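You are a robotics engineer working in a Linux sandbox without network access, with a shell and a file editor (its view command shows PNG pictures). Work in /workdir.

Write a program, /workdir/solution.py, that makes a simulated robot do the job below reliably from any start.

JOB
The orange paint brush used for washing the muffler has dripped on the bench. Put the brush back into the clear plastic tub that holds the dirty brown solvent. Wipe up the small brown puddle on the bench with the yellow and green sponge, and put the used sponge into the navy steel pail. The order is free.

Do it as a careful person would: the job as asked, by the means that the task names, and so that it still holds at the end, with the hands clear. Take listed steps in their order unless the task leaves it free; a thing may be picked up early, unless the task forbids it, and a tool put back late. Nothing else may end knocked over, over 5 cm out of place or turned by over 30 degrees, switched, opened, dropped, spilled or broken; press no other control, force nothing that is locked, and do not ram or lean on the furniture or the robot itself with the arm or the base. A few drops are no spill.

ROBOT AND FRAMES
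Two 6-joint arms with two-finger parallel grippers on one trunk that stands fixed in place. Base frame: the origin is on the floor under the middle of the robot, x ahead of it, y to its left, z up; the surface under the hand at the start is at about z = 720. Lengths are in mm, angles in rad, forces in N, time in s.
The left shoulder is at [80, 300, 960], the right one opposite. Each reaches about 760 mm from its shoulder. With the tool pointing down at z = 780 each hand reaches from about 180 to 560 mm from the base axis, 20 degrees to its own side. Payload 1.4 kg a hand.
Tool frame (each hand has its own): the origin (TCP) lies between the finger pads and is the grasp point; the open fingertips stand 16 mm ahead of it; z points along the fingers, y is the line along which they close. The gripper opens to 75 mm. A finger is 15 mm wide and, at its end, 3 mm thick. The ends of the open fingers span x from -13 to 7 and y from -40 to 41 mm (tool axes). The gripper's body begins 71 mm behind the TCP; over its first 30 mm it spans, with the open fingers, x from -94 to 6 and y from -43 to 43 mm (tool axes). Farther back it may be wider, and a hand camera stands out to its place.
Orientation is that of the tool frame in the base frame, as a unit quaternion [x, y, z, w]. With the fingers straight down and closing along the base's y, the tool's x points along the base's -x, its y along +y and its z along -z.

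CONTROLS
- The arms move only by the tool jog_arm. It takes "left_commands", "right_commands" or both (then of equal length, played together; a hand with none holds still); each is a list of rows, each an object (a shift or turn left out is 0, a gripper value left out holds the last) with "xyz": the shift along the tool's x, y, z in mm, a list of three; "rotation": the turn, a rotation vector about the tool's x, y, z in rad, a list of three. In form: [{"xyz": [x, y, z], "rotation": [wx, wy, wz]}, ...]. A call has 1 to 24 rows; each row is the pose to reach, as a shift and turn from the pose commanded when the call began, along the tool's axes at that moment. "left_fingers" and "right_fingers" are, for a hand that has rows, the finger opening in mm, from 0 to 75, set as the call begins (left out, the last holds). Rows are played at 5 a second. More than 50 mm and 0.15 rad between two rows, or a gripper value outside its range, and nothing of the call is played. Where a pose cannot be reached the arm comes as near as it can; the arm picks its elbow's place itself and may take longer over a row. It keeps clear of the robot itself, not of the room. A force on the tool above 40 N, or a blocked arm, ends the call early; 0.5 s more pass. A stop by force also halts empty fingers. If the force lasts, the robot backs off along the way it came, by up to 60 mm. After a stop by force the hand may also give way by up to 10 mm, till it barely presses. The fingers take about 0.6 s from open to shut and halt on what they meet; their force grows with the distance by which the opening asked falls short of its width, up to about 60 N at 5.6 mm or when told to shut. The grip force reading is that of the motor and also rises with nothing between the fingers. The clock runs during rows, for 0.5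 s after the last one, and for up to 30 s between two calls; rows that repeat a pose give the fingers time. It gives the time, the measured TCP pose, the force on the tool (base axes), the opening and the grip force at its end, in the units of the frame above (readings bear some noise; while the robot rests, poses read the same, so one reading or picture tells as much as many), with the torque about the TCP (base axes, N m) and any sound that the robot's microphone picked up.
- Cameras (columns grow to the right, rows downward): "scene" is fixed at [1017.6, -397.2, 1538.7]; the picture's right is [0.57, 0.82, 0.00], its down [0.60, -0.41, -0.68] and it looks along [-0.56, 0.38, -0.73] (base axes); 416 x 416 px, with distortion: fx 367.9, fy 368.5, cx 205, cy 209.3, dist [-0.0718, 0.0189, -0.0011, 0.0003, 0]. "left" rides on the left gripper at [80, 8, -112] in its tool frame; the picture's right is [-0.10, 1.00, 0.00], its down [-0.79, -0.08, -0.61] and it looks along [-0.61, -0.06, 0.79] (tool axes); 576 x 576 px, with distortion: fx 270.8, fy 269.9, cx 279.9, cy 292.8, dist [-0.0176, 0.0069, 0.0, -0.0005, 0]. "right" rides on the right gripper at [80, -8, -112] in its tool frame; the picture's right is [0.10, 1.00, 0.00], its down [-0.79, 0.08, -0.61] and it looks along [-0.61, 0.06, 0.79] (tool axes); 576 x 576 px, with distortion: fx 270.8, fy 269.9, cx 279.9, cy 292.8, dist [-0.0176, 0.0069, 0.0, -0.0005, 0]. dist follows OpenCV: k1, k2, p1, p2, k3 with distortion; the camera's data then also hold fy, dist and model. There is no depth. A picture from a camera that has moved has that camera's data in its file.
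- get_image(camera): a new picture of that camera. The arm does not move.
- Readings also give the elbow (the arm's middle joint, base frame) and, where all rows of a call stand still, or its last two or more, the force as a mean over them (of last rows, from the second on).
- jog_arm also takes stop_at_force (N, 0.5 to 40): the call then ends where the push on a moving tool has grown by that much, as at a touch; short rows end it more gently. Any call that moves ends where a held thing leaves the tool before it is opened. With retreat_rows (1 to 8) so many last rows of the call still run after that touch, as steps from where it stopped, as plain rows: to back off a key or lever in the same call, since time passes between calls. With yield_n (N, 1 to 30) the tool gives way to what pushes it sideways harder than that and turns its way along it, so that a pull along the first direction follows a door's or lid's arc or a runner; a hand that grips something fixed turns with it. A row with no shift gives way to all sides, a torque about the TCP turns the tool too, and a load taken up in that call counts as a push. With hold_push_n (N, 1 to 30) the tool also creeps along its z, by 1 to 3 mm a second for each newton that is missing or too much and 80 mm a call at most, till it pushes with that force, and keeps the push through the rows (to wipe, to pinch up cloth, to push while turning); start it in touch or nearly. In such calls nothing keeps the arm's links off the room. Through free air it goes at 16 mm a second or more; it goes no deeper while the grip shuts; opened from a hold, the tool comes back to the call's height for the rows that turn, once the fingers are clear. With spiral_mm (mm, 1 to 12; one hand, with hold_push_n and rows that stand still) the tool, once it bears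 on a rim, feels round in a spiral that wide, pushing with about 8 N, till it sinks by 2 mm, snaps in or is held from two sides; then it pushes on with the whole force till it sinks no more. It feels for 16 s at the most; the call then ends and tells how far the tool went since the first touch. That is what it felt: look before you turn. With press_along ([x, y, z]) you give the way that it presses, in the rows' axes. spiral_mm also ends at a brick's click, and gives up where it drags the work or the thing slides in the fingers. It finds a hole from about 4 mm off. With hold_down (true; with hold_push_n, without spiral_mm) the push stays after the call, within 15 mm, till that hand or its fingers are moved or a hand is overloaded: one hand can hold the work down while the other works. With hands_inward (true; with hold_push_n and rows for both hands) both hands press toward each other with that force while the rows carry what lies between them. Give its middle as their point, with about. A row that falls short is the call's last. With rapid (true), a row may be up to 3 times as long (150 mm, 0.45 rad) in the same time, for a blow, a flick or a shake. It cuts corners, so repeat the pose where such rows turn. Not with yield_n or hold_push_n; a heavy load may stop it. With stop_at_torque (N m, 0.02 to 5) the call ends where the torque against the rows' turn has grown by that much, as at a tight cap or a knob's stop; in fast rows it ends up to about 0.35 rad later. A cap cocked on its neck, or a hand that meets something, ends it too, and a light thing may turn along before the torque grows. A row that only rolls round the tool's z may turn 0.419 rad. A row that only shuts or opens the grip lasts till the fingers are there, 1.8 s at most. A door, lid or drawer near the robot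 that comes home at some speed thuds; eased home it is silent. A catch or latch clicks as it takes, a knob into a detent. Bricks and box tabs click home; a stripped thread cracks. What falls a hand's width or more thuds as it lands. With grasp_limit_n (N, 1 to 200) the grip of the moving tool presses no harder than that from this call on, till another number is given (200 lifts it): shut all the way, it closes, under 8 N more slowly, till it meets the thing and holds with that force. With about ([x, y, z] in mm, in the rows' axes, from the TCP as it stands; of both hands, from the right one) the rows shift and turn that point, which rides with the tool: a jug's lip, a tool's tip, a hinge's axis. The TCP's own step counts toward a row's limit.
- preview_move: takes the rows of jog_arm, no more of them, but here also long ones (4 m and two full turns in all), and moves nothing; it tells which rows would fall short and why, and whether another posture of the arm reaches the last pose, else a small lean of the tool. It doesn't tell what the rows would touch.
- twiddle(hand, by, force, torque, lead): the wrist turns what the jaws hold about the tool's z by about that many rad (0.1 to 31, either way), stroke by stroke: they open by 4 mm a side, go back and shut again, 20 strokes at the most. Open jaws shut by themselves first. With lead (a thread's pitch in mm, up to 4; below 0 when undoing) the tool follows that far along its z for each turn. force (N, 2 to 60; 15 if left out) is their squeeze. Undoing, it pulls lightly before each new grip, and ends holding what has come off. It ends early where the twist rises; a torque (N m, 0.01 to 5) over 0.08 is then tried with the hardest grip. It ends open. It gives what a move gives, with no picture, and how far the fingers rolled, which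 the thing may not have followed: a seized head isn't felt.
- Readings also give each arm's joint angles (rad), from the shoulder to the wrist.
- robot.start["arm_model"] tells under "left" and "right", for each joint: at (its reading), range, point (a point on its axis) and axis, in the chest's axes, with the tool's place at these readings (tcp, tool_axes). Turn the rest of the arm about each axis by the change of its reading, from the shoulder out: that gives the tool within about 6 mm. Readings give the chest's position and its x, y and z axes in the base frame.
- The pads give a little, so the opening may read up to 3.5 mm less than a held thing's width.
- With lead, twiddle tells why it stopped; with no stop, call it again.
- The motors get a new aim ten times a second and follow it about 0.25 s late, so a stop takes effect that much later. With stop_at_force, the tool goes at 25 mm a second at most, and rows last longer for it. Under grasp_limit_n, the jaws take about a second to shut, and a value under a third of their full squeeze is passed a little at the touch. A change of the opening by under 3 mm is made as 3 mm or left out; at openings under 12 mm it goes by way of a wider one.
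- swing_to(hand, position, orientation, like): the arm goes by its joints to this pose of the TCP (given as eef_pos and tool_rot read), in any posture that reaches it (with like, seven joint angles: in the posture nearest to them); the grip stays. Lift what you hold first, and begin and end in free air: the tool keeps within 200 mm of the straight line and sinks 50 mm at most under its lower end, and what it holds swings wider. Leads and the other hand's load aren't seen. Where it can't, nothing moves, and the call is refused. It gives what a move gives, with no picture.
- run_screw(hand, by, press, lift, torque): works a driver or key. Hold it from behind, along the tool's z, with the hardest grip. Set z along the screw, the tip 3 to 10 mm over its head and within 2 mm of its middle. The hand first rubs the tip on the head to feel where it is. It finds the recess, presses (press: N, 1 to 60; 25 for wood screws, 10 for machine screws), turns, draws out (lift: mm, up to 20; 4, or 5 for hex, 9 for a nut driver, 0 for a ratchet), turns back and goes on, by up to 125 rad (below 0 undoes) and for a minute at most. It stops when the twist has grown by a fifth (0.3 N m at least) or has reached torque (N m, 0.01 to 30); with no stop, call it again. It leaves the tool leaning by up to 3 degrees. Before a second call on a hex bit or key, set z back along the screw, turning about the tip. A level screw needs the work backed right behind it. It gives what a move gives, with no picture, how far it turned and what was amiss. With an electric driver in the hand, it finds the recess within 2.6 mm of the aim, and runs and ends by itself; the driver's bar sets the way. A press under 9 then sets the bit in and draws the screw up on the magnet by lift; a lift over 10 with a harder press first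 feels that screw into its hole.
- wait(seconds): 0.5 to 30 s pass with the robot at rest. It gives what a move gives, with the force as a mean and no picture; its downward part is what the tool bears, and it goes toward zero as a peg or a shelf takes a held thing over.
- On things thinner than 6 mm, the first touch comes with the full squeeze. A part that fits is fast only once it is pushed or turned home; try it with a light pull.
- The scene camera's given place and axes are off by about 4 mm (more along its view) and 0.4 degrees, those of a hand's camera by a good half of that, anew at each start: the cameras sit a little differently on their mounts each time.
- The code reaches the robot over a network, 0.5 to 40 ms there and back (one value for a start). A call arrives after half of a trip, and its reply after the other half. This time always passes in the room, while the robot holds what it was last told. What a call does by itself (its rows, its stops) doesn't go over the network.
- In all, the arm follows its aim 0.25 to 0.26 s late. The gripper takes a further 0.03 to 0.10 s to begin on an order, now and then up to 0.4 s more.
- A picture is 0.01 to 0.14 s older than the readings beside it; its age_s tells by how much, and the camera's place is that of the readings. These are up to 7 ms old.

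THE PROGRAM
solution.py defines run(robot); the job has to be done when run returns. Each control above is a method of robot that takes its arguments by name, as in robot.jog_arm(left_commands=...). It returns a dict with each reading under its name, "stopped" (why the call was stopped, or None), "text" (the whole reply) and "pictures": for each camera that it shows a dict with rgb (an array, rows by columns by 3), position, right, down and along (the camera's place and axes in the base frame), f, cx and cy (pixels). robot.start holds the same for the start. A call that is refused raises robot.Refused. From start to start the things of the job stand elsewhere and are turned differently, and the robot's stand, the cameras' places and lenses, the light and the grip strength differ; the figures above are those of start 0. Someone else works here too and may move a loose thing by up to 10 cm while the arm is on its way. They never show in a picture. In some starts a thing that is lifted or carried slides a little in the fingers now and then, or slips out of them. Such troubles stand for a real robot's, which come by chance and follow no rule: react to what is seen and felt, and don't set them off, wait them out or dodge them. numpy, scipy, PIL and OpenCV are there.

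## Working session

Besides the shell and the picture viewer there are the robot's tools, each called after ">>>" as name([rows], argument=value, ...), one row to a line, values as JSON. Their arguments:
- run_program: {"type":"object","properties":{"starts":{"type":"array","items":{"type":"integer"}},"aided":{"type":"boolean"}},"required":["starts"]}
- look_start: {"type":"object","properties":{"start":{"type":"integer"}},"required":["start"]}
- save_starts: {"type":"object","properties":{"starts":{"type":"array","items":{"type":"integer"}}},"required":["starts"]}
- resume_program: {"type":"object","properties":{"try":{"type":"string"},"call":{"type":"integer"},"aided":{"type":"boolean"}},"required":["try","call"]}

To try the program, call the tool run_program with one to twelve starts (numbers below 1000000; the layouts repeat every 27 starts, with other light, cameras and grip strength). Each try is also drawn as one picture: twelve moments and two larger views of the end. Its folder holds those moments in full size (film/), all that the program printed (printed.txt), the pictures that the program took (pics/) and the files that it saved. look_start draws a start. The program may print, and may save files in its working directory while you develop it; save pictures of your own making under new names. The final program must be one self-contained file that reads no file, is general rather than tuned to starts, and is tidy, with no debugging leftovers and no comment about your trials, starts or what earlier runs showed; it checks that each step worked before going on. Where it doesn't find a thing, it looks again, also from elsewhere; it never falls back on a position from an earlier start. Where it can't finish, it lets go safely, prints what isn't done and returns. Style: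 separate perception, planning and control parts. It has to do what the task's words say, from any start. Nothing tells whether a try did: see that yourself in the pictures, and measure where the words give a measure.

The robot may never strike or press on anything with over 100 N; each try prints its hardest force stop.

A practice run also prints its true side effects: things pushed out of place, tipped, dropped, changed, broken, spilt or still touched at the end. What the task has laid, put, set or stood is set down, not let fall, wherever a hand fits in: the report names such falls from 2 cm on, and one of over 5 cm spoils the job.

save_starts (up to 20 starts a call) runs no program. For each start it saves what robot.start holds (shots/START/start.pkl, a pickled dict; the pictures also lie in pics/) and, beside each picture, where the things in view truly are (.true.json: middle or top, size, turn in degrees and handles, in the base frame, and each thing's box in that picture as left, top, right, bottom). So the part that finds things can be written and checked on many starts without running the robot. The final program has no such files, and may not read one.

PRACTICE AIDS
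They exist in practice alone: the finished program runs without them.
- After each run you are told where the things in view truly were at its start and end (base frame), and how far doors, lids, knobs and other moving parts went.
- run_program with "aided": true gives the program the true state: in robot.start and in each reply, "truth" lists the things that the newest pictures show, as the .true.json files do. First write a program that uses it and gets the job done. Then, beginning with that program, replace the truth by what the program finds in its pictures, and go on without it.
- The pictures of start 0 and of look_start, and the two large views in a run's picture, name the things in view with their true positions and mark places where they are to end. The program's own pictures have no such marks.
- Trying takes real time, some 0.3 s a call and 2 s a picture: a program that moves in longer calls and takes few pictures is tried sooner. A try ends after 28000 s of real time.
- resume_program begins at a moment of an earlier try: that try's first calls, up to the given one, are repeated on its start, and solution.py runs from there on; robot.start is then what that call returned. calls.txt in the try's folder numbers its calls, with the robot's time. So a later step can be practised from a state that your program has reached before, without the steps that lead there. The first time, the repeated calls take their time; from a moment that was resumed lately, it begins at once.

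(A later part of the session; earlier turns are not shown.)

```bash
cd /workdir && cat src/e_tasks.py
```

```text
# ======================================================================================
# Planning: grasps, places to lay things, wiping strokes and moves of the pail
# ======================================================================================

PAD = np.array([-3.0, 0.0, FINGERTIP])
STRAIGHT_DOWN = 32.0
BRUSH_NECK = -11.0
OPENING = {"brush": 50.0, "sponge": FULL_OPENING}
TUB_OPENING, HOOK_OPENING, DRAG_OPENING = 42.0, 30.0, 24.0
GENTLE_FALL, MOST_FALL = 18.0, 42.0
HARD_GRASP = 6.0
LEAST_SPARE, FAIR_SPARE, EASY_SPARE = 7.0, 15.0, 20.0


class Scene:
    """What is known of the bench. Things that are away are held or put away; lost ones must be found anew."""

    def __init__(self):
        self.things, self.puddle, self.bench, self.pail_home = {}, None, None, None
        self.away, self.lost = set(), set(MODELS)

    def note(self, found):
        """Takes a sighting in, unless a better one is at hand. Returns whether it is believed."""
        name = found.model.name
        if name in self.lost:
            self.things[name] = found
            if found.firm:
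                self.lost.discard(name)
            return True
        last = self.things[name]
        agrees = found.model is last.model and found.apart(last) < 12.0 + 2 * found.error
        if found.error < max(last.error + 1.0, 3.5) if agrees else found.firm:
            self.things[name] = found
        return agrees or found.firm

    def imagine(self, model, frame):
        """The scene as it would be with one thing elsewhere."""
        other = copy.copy(self)
        other.things = {**self.things, model.name: Sighting(model, frame)}
        return other

    def obstacles(self, without=None, hollow=None):
        shapes = [CHEST]
        for name, thing in self.things.items():
            if name == without:
                continue
            if name == "pail":
                shapes.append(Drum(thing.frame, hollow == name))
            elif name == "tub":
                shapes.append(Basin(thing.frame) if hollow == name else
                              Block(shifted(thing.frame, UP * TUB_SIZE[2] / 2), TUB_SIZE + (4.0, 4.0, 0.0)))
            else:
                shapes.append(Block(thing.frame, thing.size))
        return shapes


def first(candidates):
    return next(iter(candidates), None)


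def cost_of(move):
    return math.inf if move is None else move.cost


def heading(yaw):
    return np.array([math.cos(yaw), math.sin(yaw), 0.0])


def leaning_out(hand, point, lean, roll=0.0):
    """Tool axes that lean away from the hand's shoulder."""
    return turn("z", bearing(hand, point)) @ turn("y", -lean) @ downward(roll)


def tips_at(point, axes):
    """The tool pose with the middle of the fingertips at a point."""
    return pose(np.asarray(point, float) - axes @ PAD, axes)


def held_as(thing, tool):
    """The thing in the tool's axes, once the fingers have centred it."""
    frame = inverse(tool) @ thing.frame
    across = np.array([0.0, math.copysign(1.0, frame[1, 1]), 0.0])
    along = frame[:3, 0] * (1, 0, 1) / math.hypot(frame[0, 0], frame[2, 0])
    axes = np.column_stack([along, across, np.cross(along, across)])
    return Sighting(thing.model, pose(frame[:3, 3] * (1, 0, 1), axes))


def parking_pose(hand):
    return pose((320.0, 340.0 * SIDE[hand], 925.0), downward(0.0, 0.15))


def survey_poses(hand):
    side = SIDE[hand]
    for x, y, z, yaw, lean in ((400, 190, 930, -1.0, 0.1), (440, 60, 950, 0.5, 0.25), (380, 60, 930, -0.3, 0.1),
                               (330, 330, 930, 0.4, 0.3), (500, 260, 940, 0.0, 0.6), (300, 90, 920, -1.2, 0.0)):
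        place = (x, y * side, z)
        tool = pose(place, downward(yaw * side, lean))
        if reach(hand, tool) is None:
            tool = pose(place, leaning_out(hand, place, max(lean, 0.25), yaw * side - bearing(hand, place)))
        yield tool


def overlook(shape, point, scene, roll=0.0, distance=270.0):
    """A pose from which the hand's camera has a free view of a point."""
    for lean, extra in itertools.product(np.radians(range(0, 61, 10)), (0.0, 40.0, 80.0)):
        axes = leaning_out(shape.hand, point, lean, roll)
        sight = axes @ ((-0.05, 0.0, 1.0) if len(shape.load) else (-0.24, 0.0, 0.97))
        tool = pose(point - sight * (distance + extra) - axes @ (80.0, 0.0, -112.0), axes)
        if shape.room(tool, scene.obstacles() + [Floor()]) > 30.0:
            return tool
    return None


def hover(shape, tool, height, obstacles):
    """A pose that high over another, drawn back toward the shoulder as far as reach and room require."""
    back = -heading(bearing(shape.hand, tool[:3, 3]))
    poses = (shifted(tool, UP * height * share + back * way) for share in (1.0, 0.7) for way in (0, 15, 30, 50, 75))
    return first(above for above in poses if shape.room(above, obstacles, spare=4.0) > 8.0)


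def can_set_down(shape, tool, obstacles, margin, height=STRAIGHT_DOWN, spare=FAIR_SPARE):
    """Whether the hand can come straight down to a pose, with so much of the arm's length to spare."""
    return all(shape.room(shifted(tool, UP * rise), obstacles, spare - less) > margin
               for rise, less in ((0.0, 0.0), (height, 4.0), (height / 2, 4.0)))


class Move:
    """A hand's pose at work, reached straight down from rise above it, and the path that it follows from there."""

    def __init__(self, hand, tool, opening, rise=STRAIGHT_DOWN, path=(), cost=0.0, held=None):
        self.hand, self.tool, self.opening, self.rise = hand, tool, opening, rise
        self.path, self.cost, self.held = list(path), cost, held

    def carried(self, motion):
        """The same move on a thing that has made this motion."""
        other = copy.copy(self)
        other.tool, other.path = motion @ self.tool, [motion @ tool for tool in self.path]
        return other


def strain(hand, tool):
    """The cost of a pose close to the straight arm, which neither holds its place nor feels forces well."""
    return max(solve_joints(hand, tool)[1] + EASY_SPARE, 0.0) / 5.0


def grasps(hand, thing, scene, offsets, depth, leans, flips=(0.0, math.pi)):
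    """Feasible grasps, the easiest first. offsets maps places along the thing, seen from the camera, to costs."""
    options = []
    for flip, lean, side in itertools.product(flips, leans, (0, -6, 6, -12, 12)):
        axes = downward(flip, math.radians(lean), math.radians(side))
        for offset, cost in offsets(flip).items():
            tool = thing.frame @ tips_at((offset, 0.0, thing.size[2] / 2 - depth + abs(side) * 0.3), axes)
            options.append((cost + abs(lean - leans[0]) / 10 + abs(side) / 3 + strain(hand, tool), tool))
    opening = OPENING[thing.model.name]
    shape = HandShape(hand, opening)
    obstacles = scene.obstacles(thing.model.name, hollow="tub" if thing.model.name == "brush" else None)
    for cost, tool in sorted(options, key=lambda option: option[0]):
        if can_set_down(shape, tool, obstacles, 6.0, spare=LEAST_SPARE):
            yield Move(hand, tool, opening, cost=cost, held=held_as(thing, tool))


def brush_grasps(hand, brush, scene, flips=(0.0, math.pi)):
    return grasps(hand, brush, scene, lambda flip: {BRUSH_NECK - 3.0 * math.cos(flip): 0.0, 35.0: 3.0, -45.0: 5.0},
                  BRUSH_SIZE[2] - 1.0, [0, *range(-20, 0, 5), *range(5, 55, 5)], flips)


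def wiping_grasps(hand, sponge, scene):
    end = sponge.size[0] / 2 - 21.0
    return grasps(hand, sponge, scene, lambda flip: {0.0: 0.0, -end / 2: 1.2, end / 2: 1.2, -end: 3.0, end: 3.0},
                  21.0, [0, *range(-20, 0, 5), *range(5, 50, 5)])


def sponge_hardness(sponge, scene):
    """The cost of the easiest grasp of the sponge by either hand."""
    return min(cost_of(first(wiping_grasps(hand, sponge, scene))) for hand in HANDS)


def pail_grasps(hand, sponge, scene):
    """Shallow grasps that leave the sponge under the gripper's body, so that it reaches far into the pail."""
    end = sponge.size[0] / 2 - 22.0

    def offsets(flip):
        return {-end * math.cos(flip): 0.0, -end * math.cos(flip) / 2: 0.7, 0.0: 2.0}

    return grasps(hand, sponge, scene, offsets, 17.0, [0, -10, -5, 5, 10, 15, 20, 25, 30])


def plan_tub(hand, held, scene):
    """The move that leans the brush in the tub, bristles in the solvent and handle on the rim."""
    shape, tub, rise = HandShape(hand, TUB_OPENING), scene.things["tub"], TUB_SIZE[2] + 20.0
    obstacles = scene.obstacles("brush", hollow="tub")
    for askew, roll in itertools.product(np.radians([0, -10, 10, -18, 18]), (0, -10, 10, -20, 20)):
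        tip = np.array([64.0 - 12.0 * abs(askew), 62.0 * math.tan(askew), 4.0 + abs(roll) * 0.2])
        slope = math.atan2(TUB_SIZE[2] - tip[2], (tip[0] + TUB_SIZE[0] / 2 - 4.0) / math.cos(askew))
        axes = turn("z", askew) @ turn("y", slope) @ turn("x", math.radians(roll))
        brush = pose(tip - axes @ (BRUSH_SIZE * (0.5, 0.0, -0.5)), axes)
        tools = [tub.frame @ pose(axes=turn("z", end)) @ brush @ inverse(held.frame) for end in (0.0, math.pi)]
        for tool in sorted(tools, key=lambda tool: abs(solve_joints(hand, tool)[0][5])):
            if can_set_down(shape, tool, obstacles, 6.0, rise):
                return Move(hand, tool, TUB_OPENING, rise)
    return None


def brush_for_tub(hand, brush, scene):
    """A grasp from which the brush can go into the tub, if possible also when it comes to sit tilted in the fingers."""
    def serves(grasp, tolerance):
        frames = (pose(axes=turn("y", tilt)) @ grasp.held.frame for tilt in (tolerance, -tolerance))
        return all(plan_tub(hand, Sighting(brush.model, frame), scene) for frame in frames)

    options = list(itertools.takewhile(lambda grasp: grasp.cost <= 4.0, brush_grasps(hand, brush, scene, flips=(0.0,))))
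    return first(grasp for tolerance in (0.16, 0.08, 0.0) for grasp in options if serves(grasp, tolerance))


def brush_grasp(hand, scene):
    """A grasp by which that hand can put the brush into the tub, or else the easiest of either hand."""
    brush = scene.things["brush"]
    easiest = (first(brush_grasps(each, brush, scene)) for each in HANDS)
    return brush_for_tub(hand, brush, scene) or min(easiest, key=cost_of)


def resting_places(model, scene, others=()):
    """Free places between the hands, the handiest first."""
    outline = box_balls(-model.size / 2, model.size / 2, 30.0)
    outline = outline[outline[:, 2] < -1.0]
    obstacles = scene.obstacles(model.name) + list(others)
    puddle = np.zeros((0, 2)) if scene.puddle is None else scene.puddle[::7]
    places = []
    for x, y, yaw in itertools.product(range(300, 541, 20), range(-120, 121, 30), range(0, 360, 15)):
        frame = flat_pose(x, y, math.radians(yaw), model.rest)
        balls = moved(frame, outline)
        edge, room = scene.bench.margin(balls).min(), clearance(balls, obstacles)
        if edge < 8.0 or room < 15.0:
            continue
        wet = np.min(rectangle_distance((puddle - (x, y)) @ frame[:2, :2], model.size[:2] / 2), initial=99.0)
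        far = max(np.linalg.norm(arm_base(hand)[:2] - (x, y)) for hand in HANDS)
        places.append((max(far, 450.0) + 2 * max(45.0 - edge, 0) + max(70.0 - room, 0) + 400.0 * (wet < 6.0)
                       + max(25.0 - wet, 0), frame))
    return [frame for _, frame in sorted(places, key=lambda place: place[0])]


def plan_resting(hand, held, scene, serves, others=()):
    """The tool pose that lays a held thing where serves(frame) holds, or None."""
    shape = HandShape(hand, OPENING[held.model.name], held)
    obstacles = scene.obstacles(held.model.name)
    within_reach = (frame for frame in resting_places(held.model, scene, others)
                    if can_set_down(shape, frame @ inverse(held.frame), obstacles, 12.0))
    frame = first(frame for frame in itertools.islice(within_reach, 150) if serves(frame))
    return None if frame is None else frame @ inverse(held.frame)


def drag_move(hand, sponge, way, obstacles, roll):
    """The fingertips on the sponge's top, so far back that friction on the bench does not tip it over.

    Rolled on its side, with the fingers shut, the hand needs less room under it.
    """
    if roll:
        opening, tips = 0.0, [(x, math.copysign(3.0, roll), FINGERTIP) for x in (-11.0, 5.0)]
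    else:
        opening, tips = DRAG_OPENING, [(-11.0, side * (DRAG_OPENING / 2 + 2.0), FINGERTIP) for side in (1, -1)]
    shape, along = HandShape(hand, opening), way / np.linalg.norm(way)
    top = sponge.place + UP * sponge.size[2] / 2

    def inside(points):
        return -rectangle_distance(apply(inverse(sponge.frame), points)[:, :2], sponge.size[:2] / 2).max()

    def pressing(point, turned, lean):
        axes = downward(bearing(hand, top) + math.radians(turned), math.radians(lean)) @ turn("z", roll)
        return pose(point - axes @ np.mean(tips, axis=0), axes)

    def free(tool):
        return can_set_down(shape, shifted(tool, -UP * 6.0), obstacles, 6.0)

    for lean, back, turned in itertools.product(range(10, 70, 5), (20.0, 14.0, 26.0), (0, 10, -10, 20, -20, 30, -30)):
        start = pressing(top - along * back, turned, lean)
        ahead = top + along * (1.3 * sponge.size[2] - back)
        if inside(apply(start, tips)) < 6.0 or inside([ahead]) < 4.0 or not free(start):
            continue
        for last_lean in (*range(10, lean, 5), lean):
            end = pressing(top - along * back + way, turned, last_lean)
            if all(free(between(start, end, share)) for share in (1.0, 0.7, 0.35)):
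                return Move(hand, start, opening, path=[end])
    return None


def plan_drag(sponge, scene):
    """The move that slides the sponge to where it is easier to grasp, even if it ends a little off that place."""
    outline = box_balls(-sponge.size / 2, sponge.size / 2, 20.0)
    obstacles = scene.obstacles("sponge")
    snug = min(14.0, clearance(moved(sponge.frame, outline), obstacles) - 2.0)
    options = []
    for hand, swerve, length in itertools.product(HANDS, np.radians(range(-180, 180, 15)), (35, 50, 65, 85, 110)):
        way = -length * heading(bearing(hand, sponge.place) + swerve)
        path = [moved(shifted(sponge.frame, way * share), outline) for share in (0.3, 0.65, 1.0)]
        if min(clearance(balls, obstacles) for balls in path) > snug and scene.bench.margin(path[-1]).min() > 15.0:
            far = np.linalg.norm((sponge.place + way - arm_base(hand))[:2])
            options += [(swerve ** 2 + (far + length) / 100 + 2 * abs(roll), hand, way, roll)
                        for roll in (0.0, math.pi / 2, -math.pi / 2)]
    best, least, hardness = None, math.inf, sponge_hardness(sponge, scene)
    for cost, hand, way, roll in sorted(options, key=lambda option: option[0]):
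        limit = min(least, cost + hardness)
        move = drag_move(hand, sponge, way, obstacles, roll) if cost < limit else None
        for yaw in yaw_of(sponge.frame) + np.arange(4) * math.pi / 2:
            if move is not None and cost < limit:
                end = Sighting(sponge.model, shifted(sponge.frame, way + 14.0 * heading(yaw)))
                cost += min(sponge_hardness(end, scene), 14.0) / 4
        if move is not None and cost < limit:
            best, least = move, cost
    return best


class WipingPlan:
    """Strokes that lead a held sponge over as much of the puddle as there is room for."""

    LANES, SPOTS = np.arange(-72.0, 73.0, 6.0), np.arange(-80.0, 81.0, 8.0)
    MARGIN, SOFTNESS, SPARE, SHORTEST = 11.0, 7.0, 10.0, 5

    def __init__(self, hand, held, scene, puddle):
        self.hand, self.held, self.middle = hand, held, puddle.mean(axis=0)
        self.shape, self.obstacles = HandShape(hand, 45.0, held), scene.obstacles("sponge", hollow="tub")
        self.shape.load[:, 3] = -self.SOFTNESS
        self.rooms, self.strokes = {}, []
        left = puddle - self.middle
        while len(left) > 0 and len(self.strokes) < 5:
            stroke, worth = self._best_stroke(left)
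            if stroke is None:
                break
            self.strokes.append(stroke)
            left = left[worth == 0]
        self.left, self.share = left + self.middle, 1.0 - len(left) / len(puddle)

    def is_free(self, stroke, scene):
        obstacles = scene.obstacles("sponge", hollow="tub")
        return all(self.shape.room(between(stroke.tool, stroke.path[0], share), obstacles, 0.0) > 3.0
                   for share in (0.0, 0.5, 1.0))

    def _tool(self, yaw, lane, spot):
        return flat_pose(*self.middle, yaw, self.held.model.rest) @ pose((lane, spot, 0.0)) @ inverse(self.held.frame)

    def _room(self, *place):
        if place not in self.rooms:
            self.rooms[place] = self.shape.room(self._tool(*place), self.obstacles, self.SPARE)
        return self.rooms[place]

    def _worth(self, points, lane, low, high):
        """How surely a stroke wipes each point: not at all close to the sponge's edge, fully well inside it."""
        depth = -rectangle_distance(points - (lane, (low + high) / 2), (self.held.size[0] / 2, (high - low) / 2 + 22.0))
        return np.where(depth > 7.0, np.minimum(0.5 + depth / 50.0, 1.0), 0.0)

    def _best_stroke(self, points):
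        options = []
        for yaw in np.radians(range(0, 360, 15)):
            local = points @ turn("z", yaw)[:2, :2]
            centre, half = (local[:, 1].max() + local[:, 1].min()) / 2, max(np.ptp(local[:, 1]) / 2, 36.0)
            spots = self.SPOTS[np.abs(self.SPOTS - centre) <= half + 16.0]
            twisted = 0.02 * abs(solve_joints(self.hand, self._tool(yaw, 0.0, 0.0))[0][5])
            for lane in self.LANES:
                hope = self._worth(local, lane, -200.0, 200.0).mean() * (1.0 - twisted)
                options.append((hope, twisted, yaw, lane, spots, local, centre, half))
        best, best_worth, most = None, None, 0.02
        for hope, twisted, yaw, lane, spots, local, centre, half in sorted(options, key=lambda option: -option[0]):
            if hope <= most + 0.01:
                break
            runs = itertools.groupby(spots, lambda spot: self._room(yaw, lane, spot) > self.MARGIN)
            run = max((list(run) for free, run in runs if free), key=len, default=[])
            while len(run) > 9 and max(centre - run[0], run[-1] - centre) > half:
                run.pop(0 if centre - run[0] > run[-1] - centre else -1)
            if len(run) >= self.SHORTEST:
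                worth = self._worth(local, lane, run[0], run[-1])
                merit = worth.mean() * (1.0 - twisted) * min(1.0, 0.8 + len(run) / 45)
                stroke = self._stroke(yaw, lane, (run[0], run[-1])) if merit > most else None
                if stroke is not None:
                    best, best_worth, most = stroke, worth, merit
        return best, best_worth

    def _stroke(self, yaw, lane, ends):
        """The stroke from its roomier end; where that is tight, the hand comes down from above the tub's rim."""
        start, end = sorted(ends, key=lambda spot: -self._room(yaw, lane, spot))
        tool = self._tool(yaw, lane, start)
        rise = STRAIGHT_DOWN if self._room(yaw, lane, start) > 24.0 else TUB_SIZE[2] + 14.0
        if not can_set_down(self.shape, tool, self.obstacles, self.MARGIN - 3.0, rise, self.SPARE):
            return None
        return Move(self.hand, tool, None, rise, [self._tool(yaw, lane, end)])


def sponge_for_wiping(sponge, scene, puddle):
    """The grasp of either hand that best joins ease with a free run over the puddle, or None."""
    best, least, tried = None, math.inf, set()
    for grasp in heapq.merge(*(wiping_grasps(hand, sponge, scene) for hand in HANDS), key=cost_of):
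        if best is not None and grasp.cost > min(least - 0.5, HARD_GRASP + 1.0):
            break
        frame = grasp.held.frame
        kind = grasp.hand, round(frame[0, 3] / 15.0), round(frame[2, 0] / frame[0, 0] / 0.17)
        if kind not in tried:
            tried.add(kind)
            cost = grasp.cost + 60.0 * (1.0 - WipingPlan(grasp.hand, grasp.held, scene, puddle).share)
            if cost < least:
                best, least = grasp, cost
    return best


def plan_lowering(hand, held, scene):
    """The move down into the pail; its cost is how far the sponge is then from lying on the pail's floor."""
    pail = scene.things["pail"]
    wall, shape = Drum(pail.frame, hollow=True), HandShape(hand, FULL_OPENING, held)
    obstacles = scene.obstacles("sponge", hollow="pail")
    options = []
    for roll, lean, tip, back in itertools.product(range(-100, 101, 20), range(-5, 26, 5), (0, -8), range(20, 51, 5)):
        axes = leaning_out(hand, pail.place, math.radians(lean), math.radians(roll)) @ turn("y", -math.radians(tip))
        tool = pose(pail.place + UP * 400.0 - axes @ (-back, 0.0, -60.0), axes)
        load = moved(tool, shape.load)
        if np.linalg.norm(load[:, :2] - pail.place[:2], axis=1).max() > PAIL_RADIUS - 11.0:
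            continue
        to_rim = wall.headroom(moved(tool, np.vstack([shape.fingers, shape.body])), 6.0)
        bottom = shifted(tool, -UP * min(to_rim, load[:, 2].min() - BENCH - PAIL_FLOOR))
        fall = (bottom @ held.frame)[2, 3] - held.model.rest - PAIL_FLOOR
        if fall < MOST_FALL and reach(hand, bottom) is not None:
            options.append((fall + abs(roll) / 60 + abs(tip) / 4, fall, bottom))
    axis = np.cross(heading(bearing(hand, pail.place)), UP)
    for _, fall, bottom in sorted(options, key=lambda option: option[0])[:60]:
        rise = BENCH + PAIL_HEIGHT + 22.0 - shape.tips(bottom)[:, 2].min()
        pivot = apply(bottom, (-20.0, 0.0, -10.0))
        for extra in (0.0, 0.12, 0.24, 0.36, 0.5):
            way = [pose(pivot + UP * rise * share) @ twist(np.r_[0, 0, 0, axis * extra * max(share - 0.3, 0) / 0.7])
                   @ shifted(bottom, -pivot) for share in np.linspace(1, 0, 9)]
            if all(reach(hand, tool, spare=5.0) is not None for tool in way) and all(
                    clearance(shape.whole(solve_joints(hand, tool)[0]), obstacles) > 4.5 for tool in way):
                return Move(hand, way[0], FULL_OPENING, 0.0, way[1:], fall)
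    return None


def sponge_for_pail(hand, sponge, scene, most_fall):
    """A grasp from which the sponge can be lowered that near to the pail's floor."""
    options = itertools.islice(pail_grasps(hand, sponge, scene), 4)
    return first(grasp for grasp in options if cost_of(plan_lowering(hand, grasp.held, scene)) <= most_fall)


def plan_pail_move(hand, scene, goal):
    """The move that pushes the pail to a place farther out, or draws it by its rim to a nearer one."""
    pail = scene.things["pail"]
    way = (goal - pail.place) * LEVEL
    pushing = way @ heading(bearing(hand, pail.place)) > 0
    facing = way / np.linalg.norm(way) * (1 if pushing else -1)
    opening, slack = (FULL_OPENING, 16.0) if pushing else (HOOK_OPENING, 10.0)
    shape = HandShape(hand, opening)
    wall, obstacles = Drum(pail.frame, hollow=True), scene.obstacles("pail")
    heights = (75.0, 100.0) if pushing else (PAIL_HEIGHT - 28.0, PAIL_HEIGHT - 16.0)
    leans = (*range(50, 76, 5), 40, 30) if pushing else range(25, 81, 5)
    for spare, height, lean in itertools.product((FAIR_SPARE, LEAST_SPARE), heights, leans):
        axes = downward(math.atan2(facing[1], facing[0]), math.radians(lean))
        tool = tips_at(pail.place + UP * height - facing * (PAIL_RADIUS + 25.0 if pushing else 0.0), axes)
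        nudge = way / np.linalg.norm(way)
        touch = first(shifted(tool, nudge * gone) for gone in range(100)
                      if clearance(moved(shifted(tool, nudge * gone), shape.fingers), [wall]) < 0.5)
        start, end = shifted(touch, -nudge * slack), shifted(touch, way + nudge * RIM_OVERHANG * pushing)
        rise = STRAIGHT_DOWN if pushing else PAIL_HEIGHT - height + 20.0
        if can_set_down(shape, start, obstacles + [wall], 2.0, rise, spare) and all(
                can_set_down(shape, between(start, end, share), obstacles, 10.0, rise, spare) for share in (0.5, 1.0)):
            return Move(hand, start, opening, rise, [end])
    return None


def pail_places(hand, scene):
    """Places nearer to the hand's shoulder to which the pail can be drawn."""
    pail, base = scene.things["pail"], arm_base(hand)
    obstacles = scene.obstacles("pail")
    ring = np.column_stack([Pail.RING * PAIL_RADIUS + UP * 15.0, np.zeros(len(Pail.RING))])
    snug = min(20.0, clearance(moved(pail.frame, ring), obstacles) - 2.0)
    for swerve, distance in itertools.product((0, -5, -10, -16, 5), (490.0, 470.0, 510.0, 450.0)):
        place = base + distance * heading(bearing(hand, pail.place) + SIDE[hand] * -math.radians(swerve))
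        place[2] = BENCH
        path = [moved(pose(pail.place + (place - pail.place) * share), ring) for share in (0.25, 0.5, 0.75, 1.0)]
        if (np.linalg.norm(place - pail.place) > 15.0 and scene.bench.margin(path[-1]).min() > 15.0
                and min(clearance(balls, obstacles) for balls in path) > snug
                and plan_pail_move(hand, scene, place) is not None):
            yield place
```

```bash
cd /workdir && cat src/g_skills.py src/f_control.py
```

```text
# ======================================================================================
# Control: skills made of looks and motions
# ======================================================================================

GRIP_FORCE = {"brush": 30.0, "sponge": 10.0}
TOUCHING, WIPING, DRAGGING = 4.0, 12.0, 24.0
SHEDDING = 20.0


class Worker:
    """The robot's skills. The soft arms press by aiming beyond what they touch."""

    def __init__(self, robot):
        start = robot.start
        self.calibration = Calibration(
            {hand: inverse(read_tool(start, hand)) @ View(hand, start["pictures"][hand]).given for hand in HANDS})
        self.arms = {hand: Arm(robot, hand, self.calibration) for hand in HANDS}
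        self.scene = Scene()
        self.lookout = Lookout(robot, self.calibration, self.arms, self.scene)

    def holder(self, name):
        return first(arm for arm in self.arms.values() if arm.held is not None and arm.held.model.name == name)

    def travel(self, arm, goal):
        """Goes to a pose in free air, with an eye on the pail where the way leads close by it."""
        other = self.arms[opposite(arm.hand)]
        route = plan_route(arm.shape, arm.joints, solve_joints(arm.hand, goal)[0],
                           self.scene.obstacles() + [Floor(), Cluster(other.balls)])
        if route is None:
            raise Setback("there is no free way")
        pail = self.scene.things.get("pail")
        for count, stage in enumerate(split_route(arm.shape, arm.joints, route, pail)):
            if count > 0:
                self.lookout.look("scene")
                if self.scene.things["pail"].apart(pail) > 20.0:
                    raise Setback("the pail has moved")
            arm.swing(stage)
        if np.linalg.norm(arm.miss(goal)) > 35.0:
            arm.command = read_tool(arm.reading, arm.hand)
            raise Setback(f"the {arm.hand} arm has fallen short")

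    def rise(self, arm):
        above = hover(arm.shape, arm.aim, 45.0, self.scene.obstacles())
        if above is not None:
            arm.slide(above)

    def park(self, hand):
        arm, goal = self.arms[hand], parking_pose(hand)
        if np.linalg.norm(arm.miss(goal)) > 30.0:
            self.travel(arm, goal)

    def use(self, hand):
        """The arm of that hand, once the other one is out of its way."""
        self.park(opposite(hand))
        return self.arms[hand]

    def view_from(self, hand, tool):
        self.travel(self.use(hand), tool)
        return self.lookout.look(hand)

    def views_of(self, hand, point, rolls=(0.0,)):
        """Pictures of a point, one for each roll of the hand for which there is room."""
        for roll in rolls:
            tool = overlook(self.arms[hand].shape, point, self.scene, roll)
            if tool is not None:
                yield self.view_from(hand, tool)

    def search(self, name):
        """Makes sure of where a thing is: looks from the fixed camera, over its likely places and all about."""
        things = self.scene.things

        def views():
            last = things.get(name)
            yield self.lookout.look("scene")
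            for thing in filter(None, dict.fromkeys((things.get(name), last))):
                yield from self.views_of(nearer_hand(thing.place), thing.place, (0.0, 0.8, -0.8))
            for hand in HANDS:
                for tool in survey_poses(hand):
                    yield self.view_from(hand, tool)

        if name not in self.scene.lost:
            return things[name]
        seen = []
        for view in views():
            seen = [view] + seen[:2] if view.camera in HANDS else seen
            if name in self.scene.lost and name in OPENING and len(seen) == 3:
                found = find_anyhow(name, seen)
                if found is not None:
                    self.scene.note(found)
            if name not in self.scene.lost:
                return things[name]
        raise Impasse(f"the {name} is nowhere to be seen")

    def close_in(self, name, plan):
        """Brings a hand over a thing in steps, till it is seen where the plan has it. Returns the arm and the move.

        Where the thing does not show, the hand steps back to look; if it has not moved, the hand was hiding it.
        Where there is no plan, the thing may have been seen wrongly, so it gets a closer look before the next turn.
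        """
        move, thing, hidden = None, self.search(name), False
        for step in range(8):
            move = move or plan()
            if move is None:
                list(self.views_of(nearer_hand(thing.place), thing.place, (0.5, -0.5)))
                raise Setback(f"there is no way to work on the {name}")
            arm = self.use(move.hand)
            held, low = arm.held, shifted(move.tool, UP * move.rise)
            if held is None:
                arm.open_to(move.opening)
            high, way = hover(arm.shape, low, 50.0, self.scene.obstacles()), difference(arm.aim, low)
            close = high is None or step > 0 and np.linalg.norm(way[:3]) < 110.0 and np.linalg.norm(way[3:]) < 0.4
            self.travel(arm, low if close else high)
            if not self.lookout.sights(name, move.hand) and close and not hidden:
                self.scene.lost.add(name)
                close, hidden = False, self.search(name).apart(thing) < 15.0
            seen = self.scene.things[name]
            changed = seen.model is not thing.model or seen.apart(thing) > 7.0 or arm.held is not held
            move, thing = None if changed else move.carried(thing.motion_to(seen)), seen
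            if close and not changed:
                drift = pose(self.lookout.drift(arm.hand))
                seen.frame = drift @ seen.frame
                return arm, move.carried(drift)
        raise Setback(f"the {name} does not stay in place")

    def take(self, name, plan):
        arm, grasp = self.close_in(name, plan)
        breadth = grasp.held.size[1]
        with arm.lowered(grasp.tool, TOUCHING if name == "brush" else 0.0):
            arm.fingers(0.0, GRIP_FORCE[name])
            if not 0.42 * breadth < arm.width < breadth + 5.0:
                arm.open_to(grasp.opening)
                self.scene.lost.add(name)
                raise Setback(f"the fingers have missed the {name}")
            arm.held = held_as(self.scene.things.pop(name), arm.pose)
            self.scene.away.add(name)
        self.lookout.look(arm.hand)
        return arm

    def expect(self, thing):
        """Notes that a thing which was away should now lie about there on the bench."""
        model = thing.model
        self.scene.things[model.name] = Sighting(model, flat_pose(*thing.place[:2], yaw_of(thing.frame), model.rest))
        self.scene.away.discard(model.name)
        self.scene.lost.add(model.name)

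    def recover(self, arm):
        """Takes note if the held thing has left the fingers, and lifts a hand that has stopped close to the bench."""
        if arm.held is not None:
            name, load = arm.held.model.name, arm.load
            with contextlib.suppress(Setback):
                arm.fingers(0.0, GRIP_FORCE[name])
            if arm.width < Arm.EMPTY_WIDTH:
                arm.open_to(OPENING[name])
                self.expect(load)
        if clearance(arm.shape.tips(arm.pose), [Floor()]) < 2 * SAG:
            self.rise(arm)

    @staticmethod
    def let_go(arm):
        """Opens the fingers. A sponge may cling to one of them, so they are shut just above it, which sheds it."""
        name, bottom = arm.held.model.name, arm.aim
        rise = BENCH + PAIL_FLOOR + arm.held.size[2] + 8.0 + SAG - apply(bottom, PAD)[2]
        for _ in range(3 if name == "sponge" else 0):
            arm.open_to(OPENING[name])
            arm.nudge(UP * max(rise, 0.0), step=10.0)
            arm.fingers(SHEDDING, GRIP_FORCE[name])
            if arm.width < SHEDDING + 5.0:
                break
            arm.slide(bottom)
        arm.open_to(OPENING[name])

    def lay(self, arm, tool):
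        """Sets the held thing down on the bench."""
        name, low = arm.held.model.name, shifted(tool, UP * STRAIGHT_DOWN)
        self.use(arm.hand)
        self.travel(arm, low)
        self.lookout.look(arm.hand)
        if not can_set_down(arm.shape, tool, self.scene.obstacles(), 4.0):
            raise Setback(f"the place for the {name} is no longer free")
        with arm.lowered(tool, TOUCHING):
            self.expect(arm.load)
            self.let_go(arm)
        self.rise(arm)
        self.lookout.look(arm.hand)

    def drag_sponge(self):
        arm, move = self.close_in("sponge", lambda: plan_drag(self.scene.things["sponge"], self.scene))
        sponge = self.scene.things["sponge"]
        with arm.lowered(move.tool, DRAGGING):
            self.expect(Sighting(sponge.model, shifted(sponge.frame, move.path[0][:3, 3] - move.tool[:3, 3])))
            arm.haul(move.path[0], 8.0)
            arm.ease(move.path[0])
        self.rise(arm)
        self.lookout.look(arm.hand)

    def wipe(self, arm, plan):
        """Rubs the held sponge to and fro along each stroke."""
        self.use(arm.hand)
        for stroke in plan.strokes:
            self.travel(arm, shifted(stroke.tool, UP * stroke.rise))
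            self.lookout.look(arm.hand)
            if not plan.is_free(stroke, self.scene):
                raise Setback("the way over the puddle is no longer free")
            with arm.lowered(stroke.tool, WIPING):
                origin = arm.aim
                for goal in (stroke.path[0], stroke.tool):
                    arm.haul(goal, 6.0, step=12.0)
                arm.slide(origin)

    def lean_brush(self, arm):
        """Leans the held brush in the tub."""
        _, move = self.close_in("tub", lambda: plan_tub(arm.hand, arm.held, self.scene))
        with arm.lowered(move.tool, TOUCHING / 2):
            self.scene.things["brush"] = arm.load
            arm.open_to(min(move.opening, arm.width + 20.0))

    def move_pail(self, goal):
        """Slides the pail to a place, and notes where it stood before the robot first touched it."""
        hand, pail = nearer_hand(goal), self.search("pail")

        def plan():
            if self.scene.things["pail"].apart(pail) > 25.0:
                raise Setback("the pail has moved")
            return plan_pail_move(hand, self.scene, goal)

        arm, move = self.close_in("pail", plan)
        if self.scene.pail_home is None:
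            self.scene.pail_home = self.scene.things["pail"].place
        way = move.path[0][:3, 3] - move.tool[:3, 3]
        with arm.lowered(move.tool):
            self.expect(Sighting(MODELS["pail"][0], pose(goal)))
            arm.haul(move.path[0], 5.0, step=8.0)
            arm.ease(shifted(move.path[0], -way * 14.0 / np.linalg.norm(way)))
        self.rise(arm)
        self.lookout.look(hand)

    def lower_sponge(self, arm):
        """Lowers the held sponge to the pail's floor, lets go and comes out by the same way."""
        _, move = self.close_in("pail", lambda: plan_lowering(arm.hand, arm.held, self.scene))
        gone = [arm.aim]
        try:
            for tool in move.path[:1] + move.path[1::2]:
                arm.follow(tool)
                if arm.miss(tool)[2] < -20.0:
                    raise Setback("the hand has met something on its way into the pail")
                gone.append(arm.aim)
            self.let_go(arm)
        finally:
            arm.slide(*[tool for tool in gone[::-1] if tool[2, 3] > arm.aim[2, 3]], step=10.0)
            self.rise(arm)


# ======================================================================================
# Control: the arms and the cameras
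# ======================================================================================

class Setback(Exception):
    """A step has not worked out. The job then looks again and makes a new plan."""


class Impasse(Exception):
    """A step cannot be done, and trying again would not help."""


def read_tool(reading, hand):
    return pose(reading[hand + "_eef_pos"], Rotation.from_quat(reading[hand + "_tool_rot"]).as_matrix())


class Arm:
    """One arm. It is given true poses and turns them into the rows that its motors need."""

    MOST_ROWS = 24
    EMPTY_WIDTH = 6.0

    def __init__(self, robot, hand, calibration):
        self.robot, self.hand, self.calibration = robot, hand, calibration
        self.reading = robot.start
        self.command = read_tool(self.reading, hand)
        self.opening, self.held = FULL_OPENING, None

    @property
    def pose(self):
        return self.calibration.true_pose(self.hand, read_tool(self.reading, self.hand))

    @property
    def aim(self):
        return self.calibration.true_pose(self.hand, self.command)

    @property
    def joints(self):
        return solve_joints(self.hand, self.aim)[0]

    @property
    def width(self):
        return float(self.reading[self.hand + "_width"])

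    @property
    def shape(self):
        return HandShape(self.hand, max(self.width, self.opening), self.held)

    @property
    def load(self):
        """The held thing in the base frame."""
        return Sighting(self.held.model, self.pose @ self.held.frame)

    @property
    def balls(self):
        return self.shape.whole(solve_joints(self.hand, self.pose)[0])

    def play(self, poses, **options):
        """Goes through closely spaced poses."""
        goals = [self.calibration.read_pose(self.hand, tool) for tool in poses]
        for start in range(0, len(goals), self.MOST_ROWS):
            part = goals[start:start + self.MOST_ROWS]
            steps = [difference(self.command, goal) for goal in part]
            rows = [{"xyz": step[:3].tolist(), "rotation": step[3:].tolist()} for step in steps]
            self.reading = self.robot.jog_arm(**{self.hand + "_commands": rows}, **options)
            stopped = self.reading["stopped"]
            self.command = read_tool(self.reading, self.hand) if stopped else part[-1]
            if stopped or self.held is not None and self.width < self.EMPTY_WIDTH:
                raise Setback(f"the {self.hand} arm stopped: {stopped or 'its fingers are empty'}")

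    def slide(self, *goals, step=16.0):
        """Goes in straight lines through the goals."""
        poses, last = [], self.aim
        for goal in goals:
            way = difference(last, goal)
            count = int(max(np.linalg.norm(way[:3]) / step, np.linalg.norm(way[3:]) / (step * 0.004))) + 1
            poses += [between(last, goal, share) for share in np.linspace(0, 1, count + 1)[1:]]
            last = goal
        self.play(poses + [last])

    def nudge(self, shift, step=16.0):
        self.slide(shifted(self.aim, shift), step=step)

    def swing(self, waypoints):
        """Goes through joint waypoints, more gently with a load."""
        step = 32.0 if self.held is None else 22.0
        chain = [self.joints] + list(waypoints)
        fine = [tool_pose(self.hand, joints) for a, b in zip(chain, chain[1:]) for joints in joint_steps(a, b, 0.006)]
        poses = [self.aim]
        for tool, following in zip(fine, fine[1:]):
            way = difference(poses[-1], following)
            if np.linalg.norm(way[:3]) > step or np.linalg.norm(way[3:]) > step * 0.004:
                poses.append(tool)
        self.play(poses[1:] + [fine[-1]] * 2)

    def miss(self, goal):
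        return goal[:3, 3] - self.pose[:3, 3]

    def follow(self, goal, press=0.0):
        """Goes on to a goal, aiming beyond it by as much as the soft joints are trailing."""
        self.slide(shifted(goal, np.clip(self.miss(self.aim), -8.0, 8.0) - UP * press), step=8.0)

    def haul(self, goal, tolerance, step=10.0):
        """Goes level to a goal against friction, and makes up for what that has held the hand back."""
        way = self.miss(goal) * LEVEL
        self.slide(shifted(goal, UP * (self.aim[2, 3] - goal[2, 3])), step=step)
        short = self.miss(goal) @ way / np.linalg.norm(way)
        if short > 65.0:
            raise Setback(f"something holds the {self.hand} hand back")
        if short > tolerance:
            self.nudge(way * short / np.linalg.norm(way), step)

    def ease(self, goal):
        """Takes the aim level back to a goal after a haul, so that the hand does not spring on when it is lifted."""
        self.nudge((goal[:3, 3] - self.aim[:3, 3]) * LEVEL, step=8.0)

    def fingers(self, opening, force=200.0):
        self.opening = float(opening)
        self.play([self.aim] * 3, grasp_limit_n=force, **{self.hand + "_fingers": self.opening})

    def open_to(self, opening):
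        self.held = None
        if opening != self.opening:
            self.fingers(opening)

    @contextlib.contextmanager
    def lowered(self, goal, press=0.0):
        """Comes straight down to a goal, aiming press beyond it, and goes straight up again whatever happens."""
        top = self.aim[2, 3]
        try:
            self.follow(shifted(goal, UP * 15.0))
            self.follow(goal, press)
            if self.miss(goal)[2] < -12.0:
                raise Setback(f"the {self.hand} hand has met something on its way down")
            yield
        finally:
            self.nudge(UP * (top + SAG - self.aim[2, 3]), step=10.0)


class Lookout:
    """Takes pictures, places them by the calibration and keeps the scene up to date with them."""

    RECENT = 9

    def __init__(self, robot, calibration, arms, scene):
        self.robot, self.calibration, self.arms, self.scene = robot, calibration, arms, scene
        self.views = []
        for camera in ("scene",) + HANDS:
            self._place(View(camera, robot.start["pictures"][camera]), True)
        for view in self.views:
            self._study(view)

    def look(self, camera):
        view = View(camera, self.robot.get_image(camera=camera)["pictures"][camera])
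        self._place(view, camera in HANDS)
        self._study(view)
        return view

    def sights(self, name, hand):
        """Whether a thing now shows to that hand's camera or, if that has a poor view, to the fixed one."""
        found = self.look(hand).found.get(name)
        if found is not None and found.error < 5.0:
            return True
        return name in self.look("scene").found or found is not None

    def drift(self, hand):
        """The level shift from where a hand's last picture puts it to where its motors do."""
        view = [view for view in self.views if view.camera == hand][-1]
        return np.clip((self.arms[hand].pose - self._tool_of(view))[:3, 3], -10.0, 10.0) * LEVEL

    def review(self):
        """Goes over all pictures again with what the calibration has learned since."""
        self.scene.lost.update(MODELS)
        for view in self.views:
            self._study(view)

    def _tool_of(self, view):
        return view.pose @ inverse(self.calibration.camera_mount(view.camera))

    def _place(self, view, calibrate):
        if view.camera in HANDS:
            tool = view.given @ inverse(self.calibration.mounts[view.camera])
            view.joints = solve_joints(view.camera, tool)[0]
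            hide_own_hand(view, tool, self.arms[view.camera].width)
        view.pose = self.calibration.predict(view)
        for hand, arm in self.arms.items():
            if hand != view.camera:
                view.hide_balls(arm.balls)
        if calibrate:
            self.calibration.add(view)
            self.calibration.solve()
        self.views.append(view)
        for old in self.views[:-self.RECENT]:
            old.colours, old.masks = None, {}

    def _study(self, view):
        arm = self.arms.get(view.camera)
        if arm is not None and arm.held is not None:
            self._study_load(view, arm)
        view.found = {}
        things = self.scene.things
        for name in (name for name in MODELS if name not in self.scene.away):
            last, pail = things.get(name), things.get("pail") if name != "pail" else None
            found = find_on_bench(name, view, last, pail) if last is None or last.on_bench else None
            if found is None and last is not None and arm is not None:
                found = find_near(view, last, ON_BENCH, pail)
            if found is not None and self.scene.note(found):
                view.found[name] = found

    def _study_load(self, view, arm):
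        """Sees how the held thing sits in the fingers, then leaves its part of the picture aside."""
        tool = self._tool_of(view)
        load = Sighting(arm.held.model, tool @ arm.held.frame)
        if load.model.name == "brush":
            found = find_near(view, load, IN_HAND)
            if found is not None and found.apart(load) > 10.0:
                load, arm.held = found, Sighting(found.model, inverse(tool) @ found.frame)
        view.hide(load.corners, grow=8)
```

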